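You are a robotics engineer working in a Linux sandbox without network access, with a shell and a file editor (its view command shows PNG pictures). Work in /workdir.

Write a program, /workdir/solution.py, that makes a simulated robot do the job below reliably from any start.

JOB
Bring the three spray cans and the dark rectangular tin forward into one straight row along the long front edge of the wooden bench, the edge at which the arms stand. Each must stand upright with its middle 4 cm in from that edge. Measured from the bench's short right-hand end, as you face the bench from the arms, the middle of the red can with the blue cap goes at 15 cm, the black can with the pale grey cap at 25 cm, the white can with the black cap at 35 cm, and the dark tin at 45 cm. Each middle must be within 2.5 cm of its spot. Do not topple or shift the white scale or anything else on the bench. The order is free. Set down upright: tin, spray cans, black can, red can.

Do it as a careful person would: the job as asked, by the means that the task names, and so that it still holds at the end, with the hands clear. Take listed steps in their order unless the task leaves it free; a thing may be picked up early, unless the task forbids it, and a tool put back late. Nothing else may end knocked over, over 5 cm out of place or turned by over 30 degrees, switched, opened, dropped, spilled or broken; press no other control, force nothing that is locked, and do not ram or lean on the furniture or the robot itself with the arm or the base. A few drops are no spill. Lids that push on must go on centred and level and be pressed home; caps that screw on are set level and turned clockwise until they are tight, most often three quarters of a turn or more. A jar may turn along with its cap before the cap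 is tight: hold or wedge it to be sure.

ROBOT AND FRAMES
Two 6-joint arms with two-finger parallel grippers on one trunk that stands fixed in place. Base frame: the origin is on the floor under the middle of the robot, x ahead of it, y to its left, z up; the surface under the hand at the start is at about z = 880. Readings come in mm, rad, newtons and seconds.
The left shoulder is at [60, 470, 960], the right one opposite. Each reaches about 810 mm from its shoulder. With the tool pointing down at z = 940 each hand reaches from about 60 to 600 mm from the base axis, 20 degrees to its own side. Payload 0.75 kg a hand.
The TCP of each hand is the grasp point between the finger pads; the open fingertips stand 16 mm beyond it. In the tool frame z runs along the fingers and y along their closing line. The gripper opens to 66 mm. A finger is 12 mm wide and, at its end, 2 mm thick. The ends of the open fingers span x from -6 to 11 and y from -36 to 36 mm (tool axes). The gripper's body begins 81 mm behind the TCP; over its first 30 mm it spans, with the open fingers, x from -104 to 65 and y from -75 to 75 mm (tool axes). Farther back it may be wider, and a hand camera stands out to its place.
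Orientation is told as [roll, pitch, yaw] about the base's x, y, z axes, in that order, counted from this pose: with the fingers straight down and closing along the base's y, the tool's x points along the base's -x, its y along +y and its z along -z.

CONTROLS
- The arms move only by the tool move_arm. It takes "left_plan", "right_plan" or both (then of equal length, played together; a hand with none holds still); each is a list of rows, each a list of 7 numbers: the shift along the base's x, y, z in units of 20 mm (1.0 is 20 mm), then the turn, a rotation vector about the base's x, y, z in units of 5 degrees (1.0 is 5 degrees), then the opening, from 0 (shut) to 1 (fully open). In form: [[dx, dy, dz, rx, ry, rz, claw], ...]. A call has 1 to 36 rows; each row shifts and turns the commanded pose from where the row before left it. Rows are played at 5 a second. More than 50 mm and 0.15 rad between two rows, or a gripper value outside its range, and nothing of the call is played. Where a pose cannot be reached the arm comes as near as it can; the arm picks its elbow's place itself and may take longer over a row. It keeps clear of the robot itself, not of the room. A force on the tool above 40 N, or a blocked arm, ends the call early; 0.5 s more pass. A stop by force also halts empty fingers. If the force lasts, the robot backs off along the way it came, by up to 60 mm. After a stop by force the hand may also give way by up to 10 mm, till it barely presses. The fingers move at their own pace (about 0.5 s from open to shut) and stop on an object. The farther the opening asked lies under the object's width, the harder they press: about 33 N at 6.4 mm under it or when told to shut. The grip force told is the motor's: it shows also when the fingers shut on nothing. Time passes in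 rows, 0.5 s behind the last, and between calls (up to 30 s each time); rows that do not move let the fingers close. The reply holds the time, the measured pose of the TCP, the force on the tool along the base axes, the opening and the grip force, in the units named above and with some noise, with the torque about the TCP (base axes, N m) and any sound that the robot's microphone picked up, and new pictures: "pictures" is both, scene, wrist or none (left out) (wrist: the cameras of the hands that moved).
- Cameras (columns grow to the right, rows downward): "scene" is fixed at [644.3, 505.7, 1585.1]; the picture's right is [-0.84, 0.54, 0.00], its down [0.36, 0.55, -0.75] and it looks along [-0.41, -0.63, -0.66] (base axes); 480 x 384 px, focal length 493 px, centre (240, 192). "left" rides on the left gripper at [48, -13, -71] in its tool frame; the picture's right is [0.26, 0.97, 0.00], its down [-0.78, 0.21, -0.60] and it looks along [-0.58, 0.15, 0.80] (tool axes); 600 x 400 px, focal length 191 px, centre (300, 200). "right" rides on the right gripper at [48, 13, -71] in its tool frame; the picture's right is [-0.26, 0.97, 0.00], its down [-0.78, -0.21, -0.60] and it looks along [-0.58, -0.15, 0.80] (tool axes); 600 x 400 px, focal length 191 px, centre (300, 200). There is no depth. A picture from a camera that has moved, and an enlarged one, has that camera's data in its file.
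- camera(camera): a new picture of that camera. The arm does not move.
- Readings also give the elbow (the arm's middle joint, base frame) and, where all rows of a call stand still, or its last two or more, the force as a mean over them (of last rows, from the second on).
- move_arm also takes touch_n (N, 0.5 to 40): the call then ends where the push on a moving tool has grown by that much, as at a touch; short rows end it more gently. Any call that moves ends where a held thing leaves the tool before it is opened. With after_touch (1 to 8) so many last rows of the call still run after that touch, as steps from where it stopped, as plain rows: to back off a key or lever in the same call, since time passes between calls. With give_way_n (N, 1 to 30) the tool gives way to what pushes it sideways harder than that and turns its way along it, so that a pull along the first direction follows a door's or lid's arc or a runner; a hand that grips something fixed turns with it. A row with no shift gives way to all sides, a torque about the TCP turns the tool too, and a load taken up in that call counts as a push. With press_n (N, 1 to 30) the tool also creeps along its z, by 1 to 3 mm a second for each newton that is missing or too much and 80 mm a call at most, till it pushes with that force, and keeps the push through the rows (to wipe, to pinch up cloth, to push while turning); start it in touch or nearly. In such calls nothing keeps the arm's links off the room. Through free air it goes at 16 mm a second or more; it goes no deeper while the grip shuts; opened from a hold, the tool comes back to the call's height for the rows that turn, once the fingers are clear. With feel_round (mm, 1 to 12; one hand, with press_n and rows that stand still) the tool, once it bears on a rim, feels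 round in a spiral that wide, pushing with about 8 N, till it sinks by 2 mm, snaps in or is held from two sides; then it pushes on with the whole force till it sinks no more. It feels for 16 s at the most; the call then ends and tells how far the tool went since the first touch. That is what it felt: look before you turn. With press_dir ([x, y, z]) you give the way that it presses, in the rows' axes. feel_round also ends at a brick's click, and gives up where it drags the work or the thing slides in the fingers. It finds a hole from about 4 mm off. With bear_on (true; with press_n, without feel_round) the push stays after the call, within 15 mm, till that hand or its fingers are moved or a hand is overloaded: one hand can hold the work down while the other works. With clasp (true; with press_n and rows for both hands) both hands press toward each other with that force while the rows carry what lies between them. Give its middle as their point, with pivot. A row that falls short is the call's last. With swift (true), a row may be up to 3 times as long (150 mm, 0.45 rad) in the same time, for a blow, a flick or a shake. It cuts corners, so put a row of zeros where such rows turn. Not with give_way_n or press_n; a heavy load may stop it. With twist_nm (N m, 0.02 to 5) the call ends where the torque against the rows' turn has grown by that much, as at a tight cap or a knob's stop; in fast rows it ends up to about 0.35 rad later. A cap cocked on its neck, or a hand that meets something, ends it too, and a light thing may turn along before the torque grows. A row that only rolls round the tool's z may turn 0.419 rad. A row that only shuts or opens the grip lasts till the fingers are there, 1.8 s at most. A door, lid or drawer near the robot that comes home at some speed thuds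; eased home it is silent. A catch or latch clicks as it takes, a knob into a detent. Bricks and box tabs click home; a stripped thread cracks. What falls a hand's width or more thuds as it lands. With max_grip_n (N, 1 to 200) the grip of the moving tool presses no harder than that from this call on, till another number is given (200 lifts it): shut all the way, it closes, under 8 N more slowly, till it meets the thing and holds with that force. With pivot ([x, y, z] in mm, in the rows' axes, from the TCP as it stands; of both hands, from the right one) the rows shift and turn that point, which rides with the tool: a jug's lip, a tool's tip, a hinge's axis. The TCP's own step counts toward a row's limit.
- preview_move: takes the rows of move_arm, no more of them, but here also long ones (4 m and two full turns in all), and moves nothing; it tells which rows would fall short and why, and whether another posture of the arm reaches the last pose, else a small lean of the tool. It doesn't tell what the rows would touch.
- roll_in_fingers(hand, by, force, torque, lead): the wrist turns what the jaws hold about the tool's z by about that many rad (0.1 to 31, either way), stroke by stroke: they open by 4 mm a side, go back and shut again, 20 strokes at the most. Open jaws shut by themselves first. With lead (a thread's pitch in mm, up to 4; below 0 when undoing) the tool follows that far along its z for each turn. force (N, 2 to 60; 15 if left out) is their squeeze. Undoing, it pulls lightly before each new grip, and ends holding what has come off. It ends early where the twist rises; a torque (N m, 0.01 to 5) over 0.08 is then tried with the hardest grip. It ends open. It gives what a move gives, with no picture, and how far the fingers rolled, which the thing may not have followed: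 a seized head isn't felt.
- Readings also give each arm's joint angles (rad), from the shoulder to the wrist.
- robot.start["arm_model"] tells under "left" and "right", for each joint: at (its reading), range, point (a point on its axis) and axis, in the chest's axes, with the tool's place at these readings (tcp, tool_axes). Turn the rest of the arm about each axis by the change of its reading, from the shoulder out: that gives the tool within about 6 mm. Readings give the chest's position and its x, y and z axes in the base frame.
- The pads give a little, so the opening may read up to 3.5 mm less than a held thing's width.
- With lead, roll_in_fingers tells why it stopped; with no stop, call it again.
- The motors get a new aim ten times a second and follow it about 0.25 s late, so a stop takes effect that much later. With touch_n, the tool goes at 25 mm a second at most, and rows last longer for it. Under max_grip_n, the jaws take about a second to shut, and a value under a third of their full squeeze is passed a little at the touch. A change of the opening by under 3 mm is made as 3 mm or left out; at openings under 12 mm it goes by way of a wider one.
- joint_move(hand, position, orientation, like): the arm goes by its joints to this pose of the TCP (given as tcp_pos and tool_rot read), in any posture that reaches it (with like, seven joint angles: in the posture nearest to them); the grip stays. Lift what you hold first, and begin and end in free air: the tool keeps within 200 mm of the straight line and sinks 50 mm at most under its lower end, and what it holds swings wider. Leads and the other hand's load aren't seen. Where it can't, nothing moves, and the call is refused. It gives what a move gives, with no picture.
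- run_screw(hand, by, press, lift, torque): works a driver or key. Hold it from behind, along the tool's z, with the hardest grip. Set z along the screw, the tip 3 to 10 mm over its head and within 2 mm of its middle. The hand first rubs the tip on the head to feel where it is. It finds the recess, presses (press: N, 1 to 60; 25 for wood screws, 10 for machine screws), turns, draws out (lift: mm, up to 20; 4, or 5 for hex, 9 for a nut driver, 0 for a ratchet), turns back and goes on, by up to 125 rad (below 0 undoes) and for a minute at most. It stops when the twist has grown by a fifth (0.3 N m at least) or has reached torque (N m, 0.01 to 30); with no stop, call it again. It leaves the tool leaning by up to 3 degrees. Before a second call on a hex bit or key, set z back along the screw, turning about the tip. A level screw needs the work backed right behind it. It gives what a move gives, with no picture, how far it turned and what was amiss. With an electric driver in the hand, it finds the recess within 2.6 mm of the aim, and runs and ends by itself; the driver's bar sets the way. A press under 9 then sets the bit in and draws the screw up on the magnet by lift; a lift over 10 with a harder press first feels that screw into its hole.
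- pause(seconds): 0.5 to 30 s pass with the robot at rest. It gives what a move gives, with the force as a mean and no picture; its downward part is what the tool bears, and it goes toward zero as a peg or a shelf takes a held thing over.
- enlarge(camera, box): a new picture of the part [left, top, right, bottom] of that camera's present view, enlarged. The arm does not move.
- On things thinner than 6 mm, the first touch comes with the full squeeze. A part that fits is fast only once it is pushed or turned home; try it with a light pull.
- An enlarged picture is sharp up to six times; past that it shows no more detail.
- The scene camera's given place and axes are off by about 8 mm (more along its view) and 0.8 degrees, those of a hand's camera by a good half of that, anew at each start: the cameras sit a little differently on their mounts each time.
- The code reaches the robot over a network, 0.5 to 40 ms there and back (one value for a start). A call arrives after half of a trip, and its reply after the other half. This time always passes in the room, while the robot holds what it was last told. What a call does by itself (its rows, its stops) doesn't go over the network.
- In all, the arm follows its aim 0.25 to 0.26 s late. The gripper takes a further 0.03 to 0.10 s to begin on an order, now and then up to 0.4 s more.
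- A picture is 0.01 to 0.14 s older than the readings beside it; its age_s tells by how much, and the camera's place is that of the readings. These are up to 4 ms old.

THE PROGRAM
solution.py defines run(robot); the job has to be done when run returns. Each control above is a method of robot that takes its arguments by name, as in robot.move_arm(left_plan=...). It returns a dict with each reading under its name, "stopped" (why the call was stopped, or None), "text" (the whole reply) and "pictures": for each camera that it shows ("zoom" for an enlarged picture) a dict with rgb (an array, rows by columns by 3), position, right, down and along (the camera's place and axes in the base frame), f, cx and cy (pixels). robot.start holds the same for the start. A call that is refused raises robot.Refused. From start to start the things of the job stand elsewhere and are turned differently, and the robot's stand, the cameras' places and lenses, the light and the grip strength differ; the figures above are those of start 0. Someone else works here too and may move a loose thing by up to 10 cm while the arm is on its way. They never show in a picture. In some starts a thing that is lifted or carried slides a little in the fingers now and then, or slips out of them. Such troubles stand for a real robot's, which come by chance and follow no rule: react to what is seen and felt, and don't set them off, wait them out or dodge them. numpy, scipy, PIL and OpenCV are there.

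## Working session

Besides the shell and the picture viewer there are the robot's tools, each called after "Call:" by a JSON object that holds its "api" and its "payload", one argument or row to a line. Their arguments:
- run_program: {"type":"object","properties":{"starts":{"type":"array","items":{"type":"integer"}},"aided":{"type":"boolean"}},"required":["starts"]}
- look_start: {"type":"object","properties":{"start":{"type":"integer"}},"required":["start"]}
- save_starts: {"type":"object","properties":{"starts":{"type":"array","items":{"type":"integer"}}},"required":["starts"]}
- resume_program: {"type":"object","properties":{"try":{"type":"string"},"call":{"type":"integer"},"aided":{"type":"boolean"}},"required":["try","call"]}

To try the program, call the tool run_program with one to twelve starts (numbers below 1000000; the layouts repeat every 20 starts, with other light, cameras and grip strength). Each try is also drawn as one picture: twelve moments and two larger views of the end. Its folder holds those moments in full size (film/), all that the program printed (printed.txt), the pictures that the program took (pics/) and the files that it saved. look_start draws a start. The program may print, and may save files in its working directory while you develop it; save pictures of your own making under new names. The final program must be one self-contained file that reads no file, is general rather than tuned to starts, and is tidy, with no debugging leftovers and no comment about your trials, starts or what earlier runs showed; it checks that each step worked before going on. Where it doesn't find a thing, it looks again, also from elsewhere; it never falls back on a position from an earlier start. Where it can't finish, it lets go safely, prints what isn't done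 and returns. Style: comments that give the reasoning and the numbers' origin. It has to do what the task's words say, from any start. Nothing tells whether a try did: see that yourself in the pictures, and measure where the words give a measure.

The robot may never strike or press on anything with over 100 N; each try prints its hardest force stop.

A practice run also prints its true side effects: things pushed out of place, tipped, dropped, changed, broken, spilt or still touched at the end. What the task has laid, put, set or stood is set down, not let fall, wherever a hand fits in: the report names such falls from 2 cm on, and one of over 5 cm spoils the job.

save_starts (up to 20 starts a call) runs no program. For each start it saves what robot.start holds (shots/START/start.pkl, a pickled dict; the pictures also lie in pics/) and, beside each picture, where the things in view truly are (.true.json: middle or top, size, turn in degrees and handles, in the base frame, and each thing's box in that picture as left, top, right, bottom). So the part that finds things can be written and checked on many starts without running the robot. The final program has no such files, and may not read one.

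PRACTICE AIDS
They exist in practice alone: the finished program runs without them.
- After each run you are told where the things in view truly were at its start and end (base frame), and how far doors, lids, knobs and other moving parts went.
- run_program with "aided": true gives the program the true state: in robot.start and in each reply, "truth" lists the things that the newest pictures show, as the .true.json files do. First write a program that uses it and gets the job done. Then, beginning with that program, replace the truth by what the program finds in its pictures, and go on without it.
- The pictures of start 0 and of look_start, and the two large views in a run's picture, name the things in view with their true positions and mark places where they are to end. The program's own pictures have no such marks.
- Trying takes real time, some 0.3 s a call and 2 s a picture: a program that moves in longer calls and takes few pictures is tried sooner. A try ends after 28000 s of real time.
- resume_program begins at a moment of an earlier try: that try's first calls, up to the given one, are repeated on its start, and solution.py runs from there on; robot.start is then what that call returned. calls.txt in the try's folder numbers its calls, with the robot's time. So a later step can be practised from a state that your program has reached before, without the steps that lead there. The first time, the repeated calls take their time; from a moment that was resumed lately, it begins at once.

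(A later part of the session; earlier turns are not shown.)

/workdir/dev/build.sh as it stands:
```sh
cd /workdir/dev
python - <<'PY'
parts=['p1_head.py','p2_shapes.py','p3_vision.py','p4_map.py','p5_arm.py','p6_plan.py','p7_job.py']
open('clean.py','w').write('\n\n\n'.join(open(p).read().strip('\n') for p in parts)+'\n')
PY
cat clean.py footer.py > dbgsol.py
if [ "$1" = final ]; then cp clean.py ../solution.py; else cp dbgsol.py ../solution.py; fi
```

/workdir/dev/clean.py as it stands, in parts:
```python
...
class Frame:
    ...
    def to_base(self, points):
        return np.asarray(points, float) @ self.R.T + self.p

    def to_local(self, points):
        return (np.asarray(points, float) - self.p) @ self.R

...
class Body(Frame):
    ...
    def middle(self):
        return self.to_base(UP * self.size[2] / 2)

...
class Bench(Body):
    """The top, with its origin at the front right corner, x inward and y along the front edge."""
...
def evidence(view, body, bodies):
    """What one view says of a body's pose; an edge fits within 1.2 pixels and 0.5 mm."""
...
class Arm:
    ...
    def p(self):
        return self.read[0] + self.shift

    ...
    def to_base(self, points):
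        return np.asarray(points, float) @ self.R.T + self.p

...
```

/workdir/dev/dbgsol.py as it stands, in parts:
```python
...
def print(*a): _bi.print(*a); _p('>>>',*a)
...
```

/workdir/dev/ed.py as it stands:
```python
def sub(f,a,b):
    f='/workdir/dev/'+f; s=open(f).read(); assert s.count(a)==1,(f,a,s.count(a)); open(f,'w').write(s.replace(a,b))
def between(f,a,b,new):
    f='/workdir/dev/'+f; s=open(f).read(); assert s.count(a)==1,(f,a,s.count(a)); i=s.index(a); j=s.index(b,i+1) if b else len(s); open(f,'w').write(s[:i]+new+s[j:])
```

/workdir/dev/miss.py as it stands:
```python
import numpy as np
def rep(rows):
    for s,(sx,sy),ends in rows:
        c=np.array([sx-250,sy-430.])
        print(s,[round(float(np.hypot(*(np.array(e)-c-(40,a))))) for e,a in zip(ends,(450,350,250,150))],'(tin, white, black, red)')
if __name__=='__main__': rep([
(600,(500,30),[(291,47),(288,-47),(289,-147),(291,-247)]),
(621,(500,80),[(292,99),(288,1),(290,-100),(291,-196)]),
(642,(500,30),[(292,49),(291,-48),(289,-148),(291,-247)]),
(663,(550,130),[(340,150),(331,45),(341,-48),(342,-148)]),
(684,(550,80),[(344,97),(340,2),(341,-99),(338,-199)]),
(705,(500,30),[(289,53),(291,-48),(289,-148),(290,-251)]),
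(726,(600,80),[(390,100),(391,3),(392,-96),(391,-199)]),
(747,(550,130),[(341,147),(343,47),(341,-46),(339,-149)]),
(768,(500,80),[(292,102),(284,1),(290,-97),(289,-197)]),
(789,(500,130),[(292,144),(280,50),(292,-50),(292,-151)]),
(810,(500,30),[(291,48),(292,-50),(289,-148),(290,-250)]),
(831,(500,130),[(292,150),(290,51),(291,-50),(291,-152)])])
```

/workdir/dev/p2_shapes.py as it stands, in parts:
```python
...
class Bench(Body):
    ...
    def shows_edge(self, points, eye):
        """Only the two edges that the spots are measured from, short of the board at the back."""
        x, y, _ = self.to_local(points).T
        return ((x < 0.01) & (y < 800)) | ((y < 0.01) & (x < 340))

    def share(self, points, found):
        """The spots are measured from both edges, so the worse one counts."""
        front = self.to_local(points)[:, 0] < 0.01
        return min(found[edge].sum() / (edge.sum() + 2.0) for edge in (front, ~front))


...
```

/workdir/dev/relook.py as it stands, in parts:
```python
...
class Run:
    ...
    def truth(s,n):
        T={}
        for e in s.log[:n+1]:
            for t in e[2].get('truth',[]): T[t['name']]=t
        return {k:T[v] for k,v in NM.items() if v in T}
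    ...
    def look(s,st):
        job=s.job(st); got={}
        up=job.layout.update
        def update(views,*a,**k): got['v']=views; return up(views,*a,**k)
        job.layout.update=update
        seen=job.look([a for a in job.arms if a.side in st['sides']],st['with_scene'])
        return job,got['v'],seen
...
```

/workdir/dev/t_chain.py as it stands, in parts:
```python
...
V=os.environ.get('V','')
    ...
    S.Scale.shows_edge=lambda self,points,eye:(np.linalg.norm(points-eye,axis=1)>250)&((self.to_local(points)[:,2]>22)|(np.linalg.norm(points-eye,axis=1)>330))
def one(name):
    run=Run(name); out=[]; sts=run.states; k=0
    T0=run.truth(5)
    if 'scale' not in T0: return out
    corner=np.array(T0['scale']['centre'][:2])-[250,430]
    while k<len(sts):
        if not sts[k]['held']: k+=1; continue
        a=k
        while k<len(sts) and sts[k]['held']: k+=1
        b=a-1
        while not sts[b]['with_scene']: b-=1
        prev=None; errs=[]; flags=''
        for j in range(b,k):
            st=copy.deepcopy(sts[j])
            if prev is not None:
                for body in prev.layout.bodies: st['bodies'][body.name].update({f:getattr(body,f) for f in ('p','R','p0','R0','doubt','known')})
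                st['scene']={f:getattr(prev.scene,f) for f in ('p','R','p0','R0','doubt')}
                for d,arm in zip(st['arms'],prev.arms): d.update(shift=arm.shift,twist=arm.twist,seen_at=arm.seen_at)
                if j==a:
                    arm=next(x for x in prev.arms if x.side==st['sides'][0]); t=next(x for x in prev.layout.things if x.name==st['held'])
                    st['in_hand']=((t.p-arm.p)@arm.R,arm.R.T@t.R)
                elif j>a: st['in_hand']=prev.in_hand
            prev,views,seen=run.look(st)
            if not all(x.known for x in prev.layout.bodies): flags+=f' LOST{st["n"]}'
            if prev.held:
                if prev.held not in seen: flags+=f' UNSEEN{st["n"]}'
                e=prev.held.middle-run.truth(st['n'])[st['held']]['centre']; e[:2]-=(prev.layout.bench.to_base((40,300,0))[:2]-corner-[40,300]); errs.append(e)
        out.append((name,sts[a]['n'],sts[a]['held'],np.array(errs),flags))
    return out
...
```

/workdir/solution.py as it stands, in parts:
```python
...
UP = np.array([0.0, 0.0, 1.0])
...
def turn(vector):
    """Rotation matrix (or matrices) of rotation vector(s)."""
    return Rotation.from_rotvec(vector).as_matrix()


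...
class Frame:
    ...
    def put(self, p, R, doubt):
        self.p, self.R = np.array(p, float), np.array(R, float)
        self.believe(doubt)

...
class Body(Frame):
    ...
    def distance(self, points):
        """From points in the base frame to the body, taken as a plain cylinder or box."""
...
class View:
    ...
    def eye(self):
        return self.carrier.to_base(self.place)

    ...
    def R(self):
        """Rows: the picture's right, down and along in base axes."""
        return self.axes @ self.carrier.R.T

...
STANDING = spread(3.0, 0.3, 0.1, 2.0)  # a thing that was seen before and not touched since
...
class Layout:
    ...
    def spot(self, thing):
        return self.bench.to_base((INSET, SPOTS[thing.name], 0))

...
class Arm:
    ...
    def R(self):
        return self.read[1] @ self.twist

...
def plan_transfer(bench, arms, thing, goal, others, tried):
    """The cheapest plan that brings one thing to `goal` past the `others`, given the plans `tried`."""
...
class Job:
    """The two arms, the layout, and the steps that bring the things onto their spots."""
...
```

View /workdir/pics/replay.png

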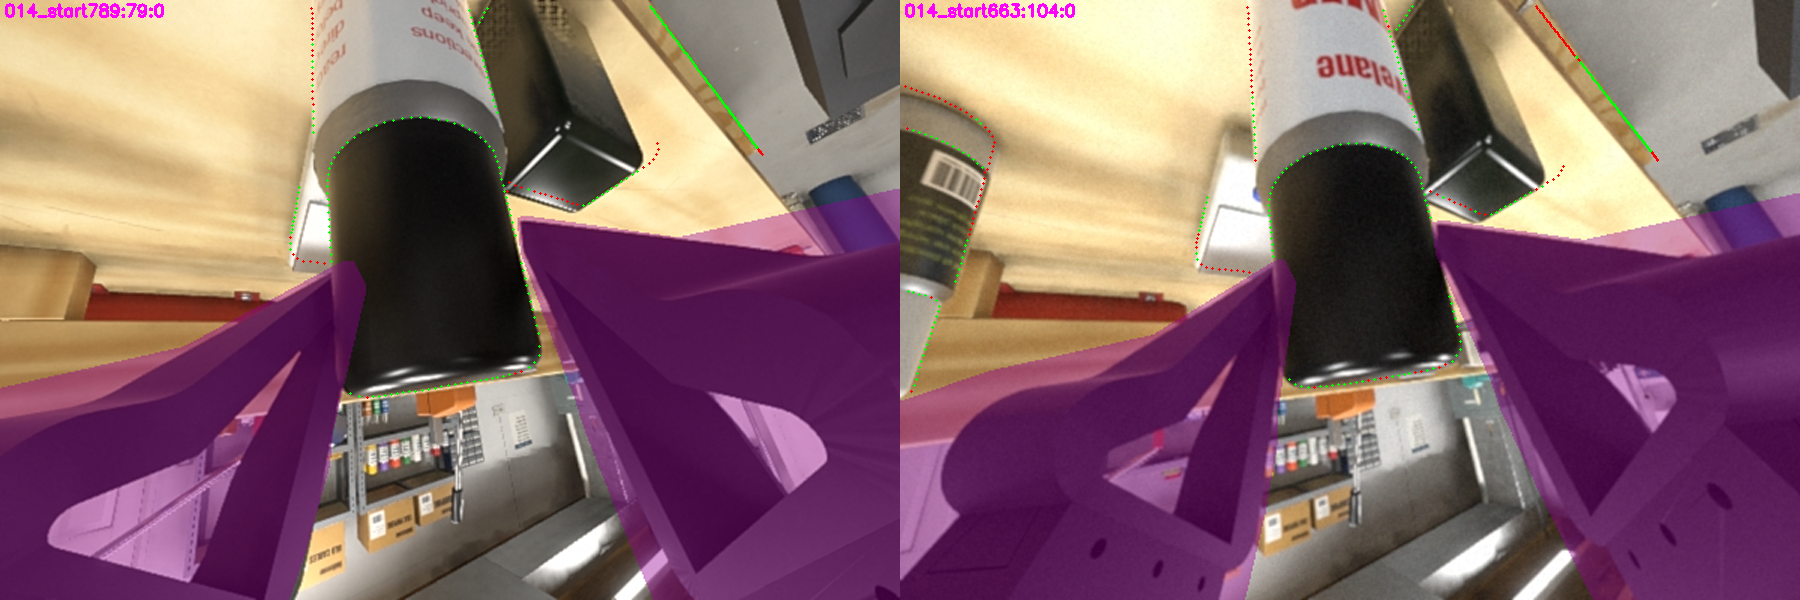

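```bash
cd /workdir/dev; python - <<'EOF'
s=open('t_chain.py').read()
s=s.replace("def one(name):","""if V.startswith('E'):
    H=float(V[1:])
    def shows_edge(self,points,eye):
        x,y,_=self.to_local(points).T; e=self.to_local(eye)
        return ((x<0.01)&(y<800)&(e[0]>0 or e[2]>H))|((y<0.01)&(x<340))
    S.Bench.shows_edge=shows_edge
def one(name):""")
open('t_chain.py','w').write(s)
EOF
export OMP_NUM_THREADS=1 OPENBLAS_NUM_THREADS=1; ls ../runs/*/states.pkl | wc -l
for v in X E270 E345; do echo "== $v"; ( time V=$v python t_chain.py 012_ 014_ ) 2>&1 | grep -v "^$\|user\|sys"; done
```

```text
40
== X
red can 15 last mean [ 1.3 -0.   0.3] sd [1.2 1.2 0.9] max [4.3 2.1 2.7] all max [6.8 4.1 2.7]
black can 15 last mean [ 0.7 -0.9  0.5] sd [0.9 1.  0.5] max [2.4 2.6 1.4] all max [3.5 3.4 2.1]
white can 14 last mean [ 3.1 -0.2  0.7] sd [4.  1.8 1.8] max [11.3  3.7  3.3] all max [11.3  4.4  3.5]
tin 14 last mean [-0.4  1.1 -0.5] sd [0.8 1.8 1.1] max [1.6 4.9 2.2] all max [3.7 7.9 6.5]
start304 68 whi [6. 2. 2.]; start350 128 red [7. 4. 1.]; start372 57 tin [4. 3. 6.]; start436 23 tin [2. 8. 2.]; art73108 65 whi [10.  4.  2.]; start663 94 whi [11.  1.  3.]; start789 28 tin [1. 6. 1.]; start789 69 whi [9. 3. 1.]; []
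real	1m58.571s
== E270
red can 15 last mean [ 0.8 -0.2  0.3] sd [1.6 1.1 1. ] max [4.3 1.9 2.7] all max [6.8 4.1 2.7]
black can 15 last mean [ 0.4 -1.   0.6] sd [0.7 1.1 0.4] max [2.3 2.6 1.4] all max [3.5 3.5 2.1]
white can 14 last mean [ 0.6 -0.5  1.3] sd [0.8 1.3 0.7] max [1.6 2.9 2.9] all max [2.2 4.4 3.1]
tin 14 last mean [-0.4  1.1 -0.5] sd [0.8 1.8 1.1] max [1.6 4.9 2.2] all max [3.7 7.9 6.5]
start350 128 red [7. 4. 1.]; start372 57 tin [4. 3. 6.]; start436 23 tin [2. 8. 2.]; start789 28 tin [1. 6. 1.]; []
real	1m53.801s
== E345
red can 15 last mean [ 0.8 -0.2  0.3] sd [1.6 1.1 1. ] max [4.3 1.9 2.7] all max [6.8 4.1 2.7]
black can 15 last mean [ 0.4 -1.   0.6] sd [0.7 1.1 0.4] max [2.3 2.6 1.4] all max [3.5 3.5 2.1]
white can 14 last mean [ 0.6 -0.5  1.3] sd [0.8 1.3 0.7] max [1.6 2.9 2.9] all max [2.2 4.4 3.1]
tin 14 last mean [-0.4  1.1 -0.5] sd [0.8 1.8 1.1] max [1.6 4.9 2.2] all max [3.7 7.9 6.5]
start350 128 red [7. 4. 1.]; start372 57 tin [4. 3. 6.]; start436 23 tin [2. 8. 2.]; start789 28 tin [1. 6. 1.]; []
real	1m48.340s
```

```bash
cd /workdir/dev; cat > t_edge.py <<'EOF'
from relook import *
import os
from multiprocessing import Pool
HH=[280]
def shows_edge(self,points,eye):
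    x,y,_=self.to_local(points).T; e=self.to_local(eye)
    return ((x<0.01)&(y<800)&(e[0]>0 or e[2]>HH[0]))|((y<0.01)&(x<340))
S.Bench.shows_edge=shows_edge
def one(name):
    run=Run(name); out=[]
    T0=run.truth(5)
    if 'scale' not in T0: return out
    corner=np.array(T0['scale']['centre'][:2])-[250,430]
    for st in run.states:
        if st['held'] or not st['sides']: continue
        job=run.job(st); eyes=[job.layout.bench.to_local(a.to_base(a.camera_place)) for a in job.arms if a.side in st['sides']]
        if len(eyes)==2: out.append(('lookout',min(e[2] for e in eyes))); continue
        e=eyes[0]
        if not(e[0]<0 and 270<e[2]<345): continue
        res=[]
        for H in (270,345):
            HH[0]=H; j,views,seen=run.look(st); T=run.truth(st['n']); off=j.layout.bench.to_base((40,300,0))[:2]-corner-[40,300]
            sh=np.mean([S.evidence(views[0],b,j.layout.bodies).share for b in j.layout.things if S.evidence(views[0],b,j.layout.bodies).count>25] or [0])
            res.append((views[0].carrier.p,max(np.linalg.norm(b.middle[:2]-off-T[b.name]['centre'][:2]) for b in j.layout.things),sh,len(seen)))
        out.append((name,st['n'],e.round(),np.linalg.norm(res[0][0]-res[1][0]),res[0][1:],res[1][1:]))
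    return out
if __name__=='__main__':
    names=[os.path.basename(os.path.dirname(f)) for f in sorted(glob.glob('/workdir/runs/01[24]*/states.pkl'))]
    with Pool(2) as p: R=sum(p.map(one,names),[])
    print('lowest lookout eye',min(r[1] for r in R if r[0]=='lookout')); R=[r for r in R if r[0]!='lookout']
    print(len(R),'mean',np.mean([r[4] for r in R],0),np.mean([r[5] for r in R],0),'max',np.max([r[4] for r in R],0),np.max([r[5] for r in R],0))
    for r in R:
        if r[3]>2: print(r[0],r[1],r[2],round(r[3],1),np.round(r[4],2),np.round(r[5],2))
EOF
export OMP_NUM_THREADS=1 OPENBLAS_NUM_THREADS=1; time python t_edge.py
```

```text
lowest lookout eye 368.57840035304383
24 mean [2.58933009 0.84971642 5.        ] [2.74029549 0.84998464 5.        ] max [5.12586003 0.91610276 5.        ] [5.20725541 0.93059446 5.        ]
012_start304 86 [-39. 280. 278.] 2.8 [1.97 0.84 5.  ] [3.26 0.84 5.  ]
real	0m10.718s
user	0m19.949s
sys	0m0.610s
```

```bash
cd /workdir/dev; python - <<'EOF'
from ed import *
sub('p2_shapes.py','''        """Only the two edges that the spots are measured from, short of the board at the back."""
        x, y, _ = self.to_local(points).T
        return ((x < 0.01) & (y < 800)) | ((y < 0.01) & (x < 340))
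''','''        """Only the two edges that the spots are measured from, short of the board at the back.

        A camera just outside the front edge, and as low as at a grip (under 280 mm), sees the wooden
        apron as a strip some 10 pixels wide, whose lower border would pass for that edge.
        """
        (x, y, _), eye = self.to_local(points).T, self.to_local(eye)
        front_is_clear = eye[0] > 0 or eye[2] > 280
        return ((x < 0.01) & (y < 800) & front_is_clear) | ((y < 0.01) & (x < 340))
''')
EOF
sh build.sh final; cd ..; awk 'length>110{print FILENAME": "FNR": "length}' solution.py; python -B -c "import solution; print('ok')"; rm -rf __pycache__; tail -4 solution.py; cp solution.py dev/final_v2.py
```

```text
ok
def run(robot):
    job = Job(robot)
    job.work()
    job.report()
```

Call:
{"api": "run_program", "payload": {
  "starts": [852,873,894,915,936,957,978,999,1203,1229,1248,1264]
}}

```text
start 852: the program ran to its end; ended at 187 s after 167 calls; force stops 0; side effects: none; picture: runs/015_start852/film.png
truly, at the start (base frame, mm): chalk line tin middle [399.0, 216.0, 937.0], turned -11.0 degrees; primer spray can middle [423.0, -113.0, 975.0], turned 92.0 degrees; cutting oil can middle [455.0, -226.0, 970.0], turned 155.0 degrees; leak finder can middle [421.0, -310.0, 965.0], turned 52.0 degrees; scale tare button middle [425.0, -30.0, 919.0], slid to -0.0 (shut 0.0, open 4.0); parts scale middle [500.0, 30.0, 900.0], turned -90.0 degrees; outlet tester middle [624.0, 230.0, 1020.0], turned -90.0 degrees
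truly, at the end (base frame, mm): chalk line tin middle [290.0, 50.0, 937.0], turned -84.0 degrees; island north edge top [330.0, 750.0, 880.0], turned 90.0 degrees; primer spray can middle [288.0, -47.0, 975.0], turned 92.0 degrees; cutting oil can middle [291.0, -149.0, 970.0], turned 154.0 degrees; leak finder can middle [290.0, -247.0, 965.0], turned 52.0 degrees; label printer plug middle [636.0, 570.0, 1020.0], turned -90.0 degrees; ground fault test button middle [641.0, 378.0, 1025.0], slid to -0.0 (shut 0.0, open 4.0); label printer cord middle [565.0, 594.0, 918.0]; ground fault reset button middle [641.0, 342.0, 1025.0], slid to -0.0 (shut 0.0, open 4.0)
truly, parts that move: scale tare button slides from 0 (shut) to 4 (open) mm: -0 at the start, -0 to -0 on the way, -0 at the end; ground fault test button slides from 0 (shut) to 4 (open) mm: -0 at the start, -0 to -0 on the way, -0 at the end; ground fault reset button slides from 0 (shut) to 4 (open) mm: -0 at the start, -0 to -0 on the way, -0 at the end; fuses drawer slides from 0 (shut) to 270 (open) mm: 0 at the start, 0 to 0 on the way, 0 at the end; print button slides from 0 (shut) to 4 (open) mm: -0 at the start, -0 to -0 on the way, -0 at the end
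Done: the red can stands 2 mm from its spot.
Done: the black can stands 2 mm from its spot.
Done: the white can stands 4 mm from its spot.
Done: the tin stands 2 mm from its spot.

start 873: the program ran to its end; ended at 188 s after 171 calls; force stops 0; side effects: none; picture: runs/015_start873/film.png
truly, at the start (base frame, mm): chalk line tin middle [370.0, 271.0, 937.0], turned 86.0 degrees; island north edge top [330.0, 800.0, 880.0], turned 90.0 degrees; primer spray can middle [426.0, -135.0, 975.0], turned -58.0 degrees; cutting oil can middle [459.0, -224.0, 970.0], turned 23.0 degrees; leak finder can middle [424.0, -322.0, 965.0], turned -126.0 degrees; scale tare button middle [425.0, 20.0, 919.0], slid to -0.0 (shut 0.0, open 4.0); parts scale middle [500.0, 80.0, 900.0], turned -90.0 degrees; outlet tester middle [624.0, 280.0, 1020.0], turned -90.0 degrees
truly, at the end (base frame, mm): chalk line tin middle [289.0, 98.0, 937.0], turned 83.0 degrees; island north edge top [330.0, 800.0, 880.0], turned 90.0 degrees; primer spray can middle [287.0, 2.0, 975.0], turned -23.0 degrees; cutting oil can middle [290.0, -99.0, 970.0], turned 28.0 degrees; leak finder can middle [289.0, -198.0, 965.0], turned -126.0 degrees; ground fault test button middle [641.0, 428.0, 1025.0], slid to -0.0 (shut 0.0, open 4.0); ground fault reset button middle [641.0, 392.0, 1025.0], slid to -0.0 (shut 0.0, open 4.0); print button middle [458.0, 755.0, 934.0], slid to -0.0 (shut 0.0, open 4.0); label printer plug middle [636.0, 620.0, 1020.0], turned -90.0 degrees; outlet tester middle [624.0, 280.0, 1020.0], turned -90.0 degrees
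truly, parts that move: scale tare button slides from 0 (shut) to 4 (open) mm: -0 at the start, -0 to -0 on the way, -0 at the end; ground fault reset button slides from 0 (shut) to 4 (open) mm: -0 at the start, -0 to -0 on the way, -0 at the end; print button slides from 0 (shut) to 4 (open) mm: -0 at the start, -0 to -0 on the way, -0 at the end; ground fault test button slides from 0 (shut) to 4 (open) mm: -0 at the start, -0 to -0 on the way, -0 at the end; fuses drawer slides from 0 (shut) to 270 (open) mm: 0 at the start, 0 to 0 on the way, 0 at the end; test pump lever turns from 0 (shut) to 28 (open) degrees: -0 at the start, -0 to -0 on the way, -0 at the end
Done: the red can stands 2 mm from its spot.
Done: the black can stands 2 mm from its spot.
Done: the white can stands 3 mm from its spot.
Done: the tin stands 2 mm from its spot.

start 894: the program ran to its end; ended at 165 s after 153 calls; force stops 0; side effects: none; picture: runs/015_start894/film.png
truly, at the start (base frame, mm): chalk line tin middle [363.0, 196.0, 937.0], turned 85.0 degrees; primer spray can middle [409.0, -116.0, 975.0], turned -126.0 degrees; cutting oil can middle [486.0, -250.0, 970.0], turned 71.0 degrees; leak finder can middle [414.0, -356.0, 965.0], turned 109.0 degrees; scale tare button middle [425.0, -30.0, 919.0], slid to -0.0 (shut 0.0, open 4.0); parts scale middle [500.0, 30.0, 900.0], turned -90.0 degrees; outlet tester middle [624.0, 230.0, 1020.0], turned -90.0 degrees
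truly, at the end (base frame, mm): chalk line tin middle [291.0, 49.0, 937.0], turned 84.0 degrees; island north edge top [330.0, 750.0, 880.0], turned 90.0 degrees; primer spray can middle [290.0, -48.0, 975.0], turned -124.0 degrees; cutting oil can middle [291.0, -146.0, 970.0], turned 98.0 degrees; leak finder can middle [288.0, -249.0, 965.0], turned 109.0 degrees; label printer cord middle [565.0, 594.0, 918.0]; ground fault test button middle [641.0, 378.0, 1025.0], slid to -0.0 (shut 0.0, open 4.0); ground fault reset button middle [641.0, 342.0, 1025.0], slid to -0.0 (shut 0.0, open 4.0)
truly, parts that move: scale tare button slides from 0 (shut) to 4 (open) mm: -0 at the start, -0 to -0 on the way, -0 at the end; ground fault reset button slides from 0 (shut) to 4 (open) mm: -0 at the start, -0 to -0 on the way, -0 at the end; ground fault test button slides from 0 (shut) to 4 (open) mm: -0 at the start, -0 to -0 on the way, -0 at the end; fuses drawer slides from 0 (shut) to 270 (open) mm: 0 at the start, 0 to 0 on the way, 0 at the end; test pump lever turns from 0 (shut) to 28 (open) degrees: -0 at the start, -0 to -0 on the way, -0 at the end
Done: the red can stands 2 mm from its spot.
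Done: the black can stands 4 mm from its spot.
Done: the white can stands 2 mm from its spot.
Done: the tin stands 2 mm from its spot.

start 915: the program ran to its end; ended at 192 s after 163 calls; force stops 0; side effects: none; picture: runs/015_start915/film.png
truly, at the start (base frame, mm): chalk line tin middle [450.0, 222.0, 937.0], turned 14.0 degrees; primer spray can middle [451.0, -97.0, 975.0], turned -91.0 degrees; cutting oil can middle [514.0, -192.0, 970.0], turned -112.0 degrees; leak finder can middle [480.0, -280.0, 965.0], turned 90.0 degrees; scale tare button middle [475.0, 20.0, 919.0], slid to -0.0 (shut 0.0, open 4.0); parts scale middle [550.0, 80.0, 900.0], turned -90.0 degrees; outlet tester middle [674.0, 280.0, 1020.0], turned -90.0 degrees
truly, at the end (base frame, mm): chalk line tin middle [339.0, 99.0, 937.0], turned -91.0 degrees; island north edge top [380.0, 800.0, 880.0], turned 90.0 degrees; primer spray can middle [343.0, 1.0, 975.0], turned -80.0 degrees; cutting oil can middle [340.0, -95.0, 970.0], turned -37.0 degrees; leak finder can middle [341.0, -200.0, 965.0], turned 91.0 degrees
truly, parts that move: scale tare button slides from 0 (shut) to 4 (open) mm: -0 at the start, -0 to -0 on the way, -0 at the end; ground fault reset button slides from 0 (shut) to 4 (open) mm: -0 at the start, -0 to -0 on the way, -0 at the end; ground fault test button slides from 0 (shut) to 4 (open) mm: -0 at the start, -0 to -0 on the way, -0 at the end; fuses drawer slides from 0 (shut) to 270 (open) mm: 0 at the start, 0 to 0 on the way, 0 at the end
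Done: the red can stands 0 mm from its spot.
Done: the black can stands 6 mm from its spot.
Done: the white can stands 4 mm from its spot.
Done: the tin stands 2 mm from its spot.

start 936: the program ran to its end; ended at 173 s after 155 calls; force stops 0; side effects: none; picture: runs/015_start936/film.png
truly, at the start (base frame, mm): chalk line tin middle [383.0, 264.0, 937.0], turned 7.0 degrees; primer spray can middle [425.0, -75.0, 975.0], turned 71.0 degrees; cutting oil can middle [474.0, -201.0, 970.0], turned 25.0 degrees; leak finder can middle [409.0, -292.0, 965.0], turned 80.0 degrees; scale tare button middle [425.0, 20.0, 919.0], slid to -0.0 (shut 0.0, open 4.0); parts scale middle [500.0, 80.0, 900.0], turned -90.0 degrees; outlet tester middle [624.0, 280.0, 1020.0], turned -90.0 degrees
truly, at the end (base frame, mm): chalk line tin middle [288.0, 97.0, 937.0], turned -82.0 degrees; island north edge top [330.0, 800.0, 880.0], turned 90.0 degrees; primer spray can middle [291.0, 1.0, 975.0], turned 70.0 degrees; cutting oil can middle [287.0, -98.0, 970.0], turned 26.0 degrees; leak finder can middle [290.0, -197.0, 965.0], turned 79.0 degrees; ground fault test button middle [641.0, 428.0, 1025.0], slid to -0.0 (shut 0.0, open 4.0); ground fault reset button middle [641.0, 392.0, 1025.0], slid to -0.0 (shut 0.0, open 4.0); print button middle [458.0, 755.0, 934.0], slid to -0.0 (shut 0.0, open 4.0); label printer plug middle [636.0, 620.0, 1020.0], turned -90.0 degrees; label printer cord middle [565.0, 644.0, 918.0]; outlet tester middle [624.0, 280.0, 1020.0], turned -90.0 degrees
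truly, parts that move: scale tare button slides from 0 (shut) to 4 (open) mm: -0 at the start, -0 to -0 on the way, -0 at the end; ground fault test button slides from 0 (shut) to 4 (open) mm: -0 at the start, -0 to -0 on the way, -0 at the end; ground fault reset button slides from 0 (shut) to 4 (open) mm: -0 at the start, -0 to -0 on the way, -0 at the end; print button slides from 0 (shut) to 4 (open) mm: -0 at the start, -0 to -0 on the way, -0 at the end; fuses drawer slides from 0 (shut) to 270 (open) mm: 0 at the start, 0 to 0 on the way, 0 at the end; test pump lever turns from 0 (shut) to 28 (open) degrees: -0 at the start, -0 to -0 on the way, -0 at the end
Done: the red can stands 2 mm from its spot.
Done: the black can stands 1 mm from its spot.
Done: the white can stands 3 mm from its spot.
Done: the tin stands 1 mm from its spot.

start 957: the program ran to its end; ended at 199 s after 181 calls; force stops 0; side effects: none; picture: runs/015_start957/film.png
truly, at the start (base frame, mm): chalk line tin middle [380.0, 191.0, 937.0], turned 103.0 degrees; primer spray can middle [410.0, -207.0, 975.0], turned -85.0 degrees; cutting oil can middle [490.0, -230.0, 970.0], turned 90.0 degrees; leak finder can middle [415.0, -371.0, 965.0], turned 79.0 degrees; scale tare button middle [425.0, -30.0, 919.0], slid to -0.0 (shut 0.0, open 4.0); parts scale middle [500.0, 30.0, 900.0], turned -90.0 degrees; outlet tester middle [624.0, 230.0, 1020.0], turned -90.0 degrees
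truly, at the end (base frame, mm): chalk line tin middle [291.0, 49.0, 937.0], turned 95.0 degrees; island north edge top [330.0, 750.0, 880.0], turned 90.0 degrees; primer spray can middle [293.0, -48.0, 975.0], turned -85.0 degrees; cutting oil can middle [289.0, -146.0, 970.0], turned 90.0 degrees; leak finder can middle [291.0, -250.0, 965.0], turned 79.0 degrees; print button middle [458.0, 705.0, 934.0], slid to -0.0 (shut 0.0, open 4.0); ground fault test button middle [641.0, 378.0, 1025.0], slid to -0.0 (shut 0.0, open 4.0); ground fault reset button middle [641.0, 342.0, 1025.0], slid to -0.0 (shut 0.0, open 4.0)
truly, parts that move: scale tare button slides from 0 (shut) to 4 (open) mm: -0 at the start, -0 to -0 on the way, -0 at the end; ground fault reset button slides from 0 (shut) to 4 (open) mm: -0 at the start, -0 to -0 on the way, -0 at the end; ground fault test button slides from 0 (shut) to 4 (open) mm: -0 at the start, -0 to -0 on the way, -0 at the end; fuses drawer slides from 0 (shut) to 270 (open) mm: 0 at the start, 0 to 0 on the way, 0 at the end; test pump lever turns from 0 (shut) to 28 (open) degrees: -0 at the start, -0 to -0 on the way, -0 at the end; label printer lid turns from 0 (shut) to 95 (open) degrees: -0 at the start, -0 to -0 on the way, -0 at the end; print button slides from 0 (shut) to 4 (open) mm: -0 at the start, -0 to -0 on the way, -0 at the end
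Planning anew: the tin has slid in the fingers.
Done: the red can stands 1 mm from its spot.
Done: the black can stands 4 mm from its spot.
Done: the white can stands 3 mm from its spot.
Done: the tin stands 0 mm from its spot.

start 978: the program ran to its end; ended at 248 s after 212 calls; force stops 0; side effects: none; picture: runs/015_start978/film.png
truly, at the start (base frame, mm): chalk line tin middle [395.0, 216.0, 937.0], turned -1.0 degrees; primer spray can middle [409.0, -130.0, 975.0], turned 83.0 degrees; cutting oil can middle [498.0, -257.0, 970.0], turned -100.0 degrees; leak finder can middle [423.0, -315.0, 965.0], turned -171.0 degrees; scale tare button middle [425.0, 20.0, 919.0], slid to -0.0 (shut 0.0, open 4.0); parts scale middle [500.0, 80.0, 900.0], turned -90.0 degrees; outlet tester middle [624.0, 280.0, 1020.0], turned -90.0 degrees
truly, at the end (base frame, mm): chalk line tin middle [290.0, 99.0, 937.0], turned -91.0 degrees; island north edge top [330.0, 800.0, 880.0], turned 90.0 degrees; primer spray can middle [293.0, 1.0, 975.0], turned 83.0 degrees; cutting oil can middle [291.0, -98.0, 970.0], turned -89.0 degrees; leak finder can middle [289.0, -201.0, 965.0], turned -175.0 degrees; ground fault test button middle [641.0, 428.0, 1025.0], slid to -0.0 (shut 0.0, open 4.0); ground fault reset button middle [641.0, 392.0, 1025.0], slid to -0.0 (shut 0.0, open 4.0); outlet tester middle [624.0, 280.0, 1020.0], turned -90.0 degrees; label printer cord middle [565.0, 644.0, 918.0]
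truly, parts that move: scale tare button slides from 0 (shut) to 4 (open) mm: -0 at the start, -0 to -0 on the way, -0 at the end; ground fault test button slides from 0 (shut) to 4 (open) mm: -0 at the start, -0 to -0 on the way, -0 at the end; ground fault reset button slides from 0 (shut) to 4 (open) mm: -0 at the start, -0 to -0 on the way, -0 at the end; fuses drawer slides from 0 (shut) to 270 (open) mm: 0 at the start, 0 to 0 on the way, 0 at the end; test pump lever turns from 0 (shut) to 28 (open) degrees: -0 at the start, -0 to -0 on the way, -0 at the end
Planning anew: the red can has slid in the fingers.
Planning anew: the red can has slid in the fingers.
Done: the red can stands 2 mm from its spot.
Done: the black can stands 2 mm from its spot.
Done: the white can stands 4 mm from its spot.
Done: the tin stands 1 mm from its spot.

start 999: the program ran to its end; ended at 179 s after 161 calls; force stops 0; side effects: none; picture: runs/015_start999/film.png
truly, at the start (base frame, mm): chalk line tin middle [379.0, 306.0, 937.0], turned -93.0 degrees; primer spray can middle [407.0, -65.0, 975.0], turned 171.0 degrees; cutting oil can middle [448.0, -198.0, 970.0], turned 20.0 degrees; leak finder can middle [424.0, -312.0, 965.0], turned 52.0 degrees; scale tare button middle [425.0, 20.0, 919.0], slid to -0.0 (shut 0.0, open 4.0); parts scale middle [500.0, 80.0, 900.0], turned -90.0 degrees; outlet tester middle [624.0, 280.0, 1020.0], turned -90.0 degrees
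truly, at the end (base frame, mm): chalk line tin middle [293.0, 98.0, 937.0], turned -93.0 degrees; island north edge top [330.0, 800.0, 880.0], turned 90.0 degrees; primer spray can middle [292.0, 4.0, 975.0], turned 171.0 degrees; cutting oil can middle [291.0, -95.0, 970.0], turned 20.0 degrees; leak finder can middle [290.0, -200.0, 965.0], turned 52.0 degrees; ground fault test button middle [641.0, 428.0, 1025.0], slid to -0.0 (shut 0.0, open 4.0); ground fault reset button middle [641.0, 392.0, 1025.0], slid to -0.0 (shut 0.0, open 4.0); print button middle [458.0, 755.0, 934.0], slid to -0.0 (shut 0.0, open 4.0); label printer plug middle [636.0, 620.0, 1020.0], turned -90.0 degrees; outlet tester middle [624.0, 280.0, 1020.0], turned -90.0 degrees; label printer cord middle [565.0, 644.0, 918.0]
truly, parts that move: scale tare button slides from 0 (shut) to 4 (open) mm: -0 at the start, -0 to -0 on the way, -0 at the end; ground fault reset button slides from 0 (shut) to 4 (open) mm: -0 at the start, -0 to -0 on the way, -0 at the end; ground fault test button slides from 0 (shut) to 4 (open) mm: -0 at the start, -0 to -0 on the way, -0 at the end; print button slides from 0 (shut) to 4 (open) mm: -0 at the start, -0 to -0 on the way, -0 at the end
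Done: the red can stands 1 mm from its spot.
Done: the black can stands 4 mm from its spot.
Done: the white can stands 5 mm from its spot.
Done: the tin stands 3 mm from its spot.

start 1203: the program ran to its end; ended at 173 s after 154 calls; force stops 0; side effects: none; picture: runs/015_start1203/film.png
truly, at the start (base frame, mm): chalk line tin middle [433.0, 317.0, 937.0], turned 173.0 degrees; primer spray can middle [456.0, -62.0, 975.0], turned -89.0 degrees; cutting oil can middle [540.0, -130.0, 970.0], turned 90.0 degrees; leak finder can middle [467.0, -168.0, 965.0], turned 26.0 degrees; scale tare button middle [475.0, 70.0, 919.0], slid to -0.0 (shut 0.0, open 4.0); parts scale middle [550.0, 130.0, 900.0], turned -90.0 degrees
truly, at the end (base frame, mm): chalk line tin middle [340.0, 151.0, 937.0], turned 99.0 degrees; island north edge top [380.0, 850.0, 880.0], turned 90.0 degrees; primer spray can middle [342.0, 53.0, 975.0], turned -89.0 degrees; cutting oil can middle [340.0, -47.0, 970.0], turned 90.0 degrees; leak finder can middle [340.0, -147.0, 965.0], turned 27.0 degrees
truly, parts that move: scale tare button slides from 0 (shut) to 4 (open) mm: -0 at the start, -0 to -0 on the way, -0 at the end; ground fault reset button slides from 0 (shut) to 4 (open) mm: -0 at the start, -0 to -0 on the way, -0 at the end; ground fault test button slides from 0 (shut) to 4 (open) mm: -0 at the start, -0 to -0 on the way, -0 at the end; fuses drawer slides from 0 (shut) to 270 (open) mm: 0 at the start, 0 to 0 on the way, 0 at the end; test pump lever turns from 0 (shut) to 28 (open) degrees: -0 at the start, -0 to -0 on the way, -0 at the end
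Done: the red can stands 0 mm from its spot.
Done: the black can stands 0 mm from its spot.
Done: the white can stands 1 mm from its spot.
Done: the tin stands 1 mm from its spot.

start 1229: the program ran to its end; ended at 181 s after 169 calls; force stops 0; side effects: none; picture: runs/015_start1229/film.png
truly, at the start (base frame, mm): chalk line tin middle [384.0, 330.0, 937.0], turned 94.0 degrees; primer spray can middle [434.0, -32.0, 975.0], turned 132.0 degrees; cutting oil can middle [495.0, -171.0, 970.0], turned 100.0 degrees; leak finder can middle [443.0, -276.0, 965.0], turned 82.0 degrees; scale tare button middle [425.0, 70.0, 919.0], slid to -0.0 (shut 0.0, open 4.0); parts scale middle [500.0, 130.0, 900.0], turned -90.0 degrees; outlet tester middle [624.0, 330.0, 1020.0], turned -90.0 degrees
truly, at the end (base frame, mm): chalk line tin middle [292.0, 147.0, 937.0], turned 94.0 degrees; island north edge top [330.0, 850.0, 880.0], turned 90.0 degrees; primer spray can middle [293.0, 52.0, 975.0], turned 131.0 degrees; cutting oil can middle [291.0, -46.0, 970.0], turned 114.0 degrees; leak finder can middle [292.0, -148.0, 965.0], turned 83.0 degrees; ground fault test button middle [641.0, 478.0, 1025.0], slid to -0.0 (shut 0.0, open 4.0); ground fault reset button middle [641.0, 442.0, 1025.0], slid to -0.0 (shut 0.0, open 4.0); outlet tester middle [624.0, 330.0, 1020.0], turned -90.0 degrees
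truly, parts that move: scale tare button slides from 0 (shut) to 4 (open) mm: -0 at the start, -0 to -0 on the way, -0 at the end; ground fault reset button slides from 0 (shut) to 4 (open) mm: -0 at the start, -0 to -0 on the way, -0 at the end; ground fault test button slides from 0 (shut) to 4 (open) mm: -0 at the start, -0 to -0 on the way, -0 at the end; fuses drawer slides from 0 (shut) to 270 (open) mm: 0 at the start, 0 to 0 on the way, 0 at the end; test pump lever turns from 0 (shut) to 28 (open) degrees: -0 at the start, -0 to -0 on the way, -0 at the end
Done: the red can stands 1 mm from its spot.
Done: the black can stands 2 mm from its spot.
Done: the white can stands 3 mm from its spot.
Done: the tin stands 2 mm from its spot.

start 1248: the program ran to its end; ended at 173 s after 157 calls; force stops 0; side effects: none; picture: runs/015_start1248/film.png
truly, at the start (base frame, mm): chalk line tin middle [375.0, 275.0, 937.0], turned -86.0 degrees; primer spray can middle [405.0, -83.0, 975.0], turned 147.0 degrees; cutting oil can middle [490.0, -180.0, 970.0], turned 90.0 degrees; leak finder can middle [429.0, -202.0, 965.0], turned -96.0 degrees; scale tare button middle [425.0, 20.0, 919.0], slid to -0.0 (shut 0.0, open 4.0); parts scale middle [500.0, 80.0, 900.0], turned -90.0 degrees; outlet tester middle [624.0, 280.0, 1020.0], turned -90.0 degrees
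truly, at the end (base frame, mm): chalk line tin middle [293.0, 102.0, 937.0], turned -86.0 degrees; island north edge top [330.0, 800.0, 880.0], turned 90.0 degrees; primer spray can middle [289.0, 4.0, 975.0], turned 147.0 degrees; cutting oil can middle [290.0, -99.0, 970.0], turned 90.0 degrees; leak finder can middle [288.0, -197.0, 965.0], turned -96.0 degrees; ground fault test button middle [641.0, 428.0, 1025.0], slid to -0.0 (shut 0.0, open 4.0); ground fault reset button middle [641.0, 392.0, 1025.0], slid to -0.0 (shut 0.0, open 4.0); print button middle [458.0, 755.0, 934.0], slid to -0.0 (shut 0.0, open 4.0); label printer plug middle [636.0, 620.0, 1020.0], turned -90.0 degrees; outlet tester middle [624.0, 280.0, 1020.0], turned -90.0 degrees; label printer cord middle [565.0, 644.0, 918.0]
truly, parts that move: scale tare button slides from 0 (shut) to 4 (open) mm: -0 at the start, -0 to -0 on the way, -0 at the end; ground fault reset button slides from 0 (shut) to 4 (open) mm: -0 at the start, -0 to -0 on the way, -0 at the end; ground fault test button slides from 0 (shut) to 4 (open) mm: -0 at the start, -0 to -0 on the way, -0 at the end; fuses drawer slides from 0 (shut) to 270 (open) mm: 0 at the start, 0 to 0 on the way, 0 at the end; test pump lever turns from 0 (shut) to 28 (open) degrees: -0 at the start, -0 to -0 on the way, -0 at the end; print button slides from 0 (shut) to 4 (open) mm: -0 at the start, -0 to -0 on the way, -0 at the end
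Done: the red can stands 3 mm from its spot.
Done: the black can stands 1 mm from its spot.
Done: the white can stands 3 mm from its spot.
Done: the tin stands 2 mm from its spot.

start 1264: the program ran to its end; ended at 217 s after 193 calls; force stops 0; side effects: none; picture: runs/015_start1264/film.png
truly, at the start (base frame, mm): chalk line tin middle [423.0, 299.0, 937.0], turned -99.0 degrees; primer spray can middle [456.0, -116.0, 975.0], turned 114.0 degrees; cutting oil can middle [506.0, -207.0, 970.0], turned -115.0 degrees; leak finder can middle [476.0, -289.0, 965.0], turned -73.0 degrees; scale tare button middle [475.0, 20.0, 919.0], slid to -0.0 (shut 0.0, open 4.0); parts scale middle [550.0, 80.0, 900.0], turned -90.0 degrees; outlet tester middle [674.0, 280.0, 1020.0], turned -90.0 degrees
truly, at the end (base frame, mm): chalk line tin middle [343.0, 94.0, 937.0], turned -97.0 degrees; island north edge top [380.0, 800.0, 880.0], turned 90.0 degrees; primer spray can middle [342.0, 1.0, 975.0], turned 145.0 degrees; cutting oil can middle [343.0, -93.0, 970.0], turned -36.0 degrees; leak finder can middle [340.0, -200.0, 965.0], turned -74.0 degrees
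truly, parts that move: scale tare button slides from 0 (shut) to 4 (open) mm: -0 at the start, -0 to -0 on the way, -0 at the end; ground fault reset button slides from 0 (shut) to 4 (open) mm: -0 at the start, -0 to -0 on the way, -0 at the end; fuses drawer slides from 0 (shut) to 270 (open) mm: 0 at the start, 0 to 0 on the way, 0 at the end
Planning anew: the tin has slid in the fingers.
Done: the red can stands 1 mm from its spot.
Done: the black can stands 7 mm from its spot.
Done: the white can stands 1 mm from its spot.
Done: the tin stands 6 mm from its spot.
```

```bash
cd /workdir/dev; python - <<'EOF'
from miss import rep
rep([
(852,(500,30),[(290,50),(288,-47),(291,-149),(290,-247)]),
(873,(500,80),[(289,98),(287,2),(290,-99),(289,-198)]),
(894,(500,30),[(291,49),(290,-48),(291,-146),(288,-249)]),
(915,(550,80),[(339,99),(343,1),(340,-95),(341,-200)]),
(936,(500,80),[(288,97),(291,1),(287,-98),(290,-197)]),
(957,(500,30),[(291,49),(293,-48),(289,-146),(291,-250)]),
(978,(500,80),[(290,99),(293,1),(291,-98),(289,-201)]),
(999,(500,80),[(293,98),(292,4),(291,-95),(290,-200)]),
(1203,(550,130),[(340,151),(342,53),(340,-47),(340,-147)]),
(1229,(500,130),[(292,147),(293,52),(291,-46),(292,-148)]),
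(1248,(500,80),[(293,102),(289,4),(290,-99),(288,-197)]),
(1264,(550,80),[(343,94),(342,1),(343,-93),(340,-200)])])
EOF
sh build.sh; cat >> ../solution.py <<'EOF'

# test only: the remembered place is made wrong just before the first reach for each thing
_plan=Job.plan; _DONE=set()
def _plan2(self):
    p=_plan(self)
    if p and p.thing.name not in _DONE:
        t=p.thing; _DONE.add(t.name); L=self.layout; true=t.p.copy(); R0=t.R.copy()
        rng=np.random.default_rng(int(abs(self.robot.start['right_tcp_pos'][0])*10)+len(_DONE))
        for _ in range(60):
            a=rng.uniform(0,2*np.pi); d=rng.uniform(30,100); q=true+d*np.array([np.cos(a),np.sin(a),0]); loc=L.bench.to_local(q)
            if min(loc[:2])<40 or loc[0]>300 or any(o is not t and o.distance(q+UP*20)<48 for o in L.loose): continue
            t.put(q,turn(UP*rng.uniform(-.4,.4))@R0,STANDING)
            p2=plan_transfer(L.bench,self.arms,t,L.spot(t),[o for o in L.loose if o is not t],self.tried)
            if p2.thing: print(f'test: {t.name} believed {d:.0f} mm off'); return p2
        t.put(true,R0,STANDING)
    return p
Job.plan=_plan2
EOF
cd ..; python -B -c "import solution"; rm -rf __pycache__
```

```text
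852 [0, 4, 1, 3] (tin, white, black, red)
873 [2, 4, 1, 2] (tin, white, black, red)
894 [1, 2, 4, 2] (tin, white, black, red)
915 [1, 3, 5, 1] (tin, white, black, red)
936 [4, 1, 4, 3] (tin, white, black, red)
957 [1, 4, 4, 1] (tin, white, black, red)
978 [1, 3, 2, 1] (tin, white, black, red)
999 [4, 4, 5, 0] (tin, white, black, red)
1203 [1, 4, 3, 3] (tin, white, black, red)
1229 [4, 4, 4, 3] (tin, white, black, red)
1248 [4, 4, 1, 4] (tin, white, black, red)
1264 [7, 2, 8, 0] (tin, white, black, red)
```

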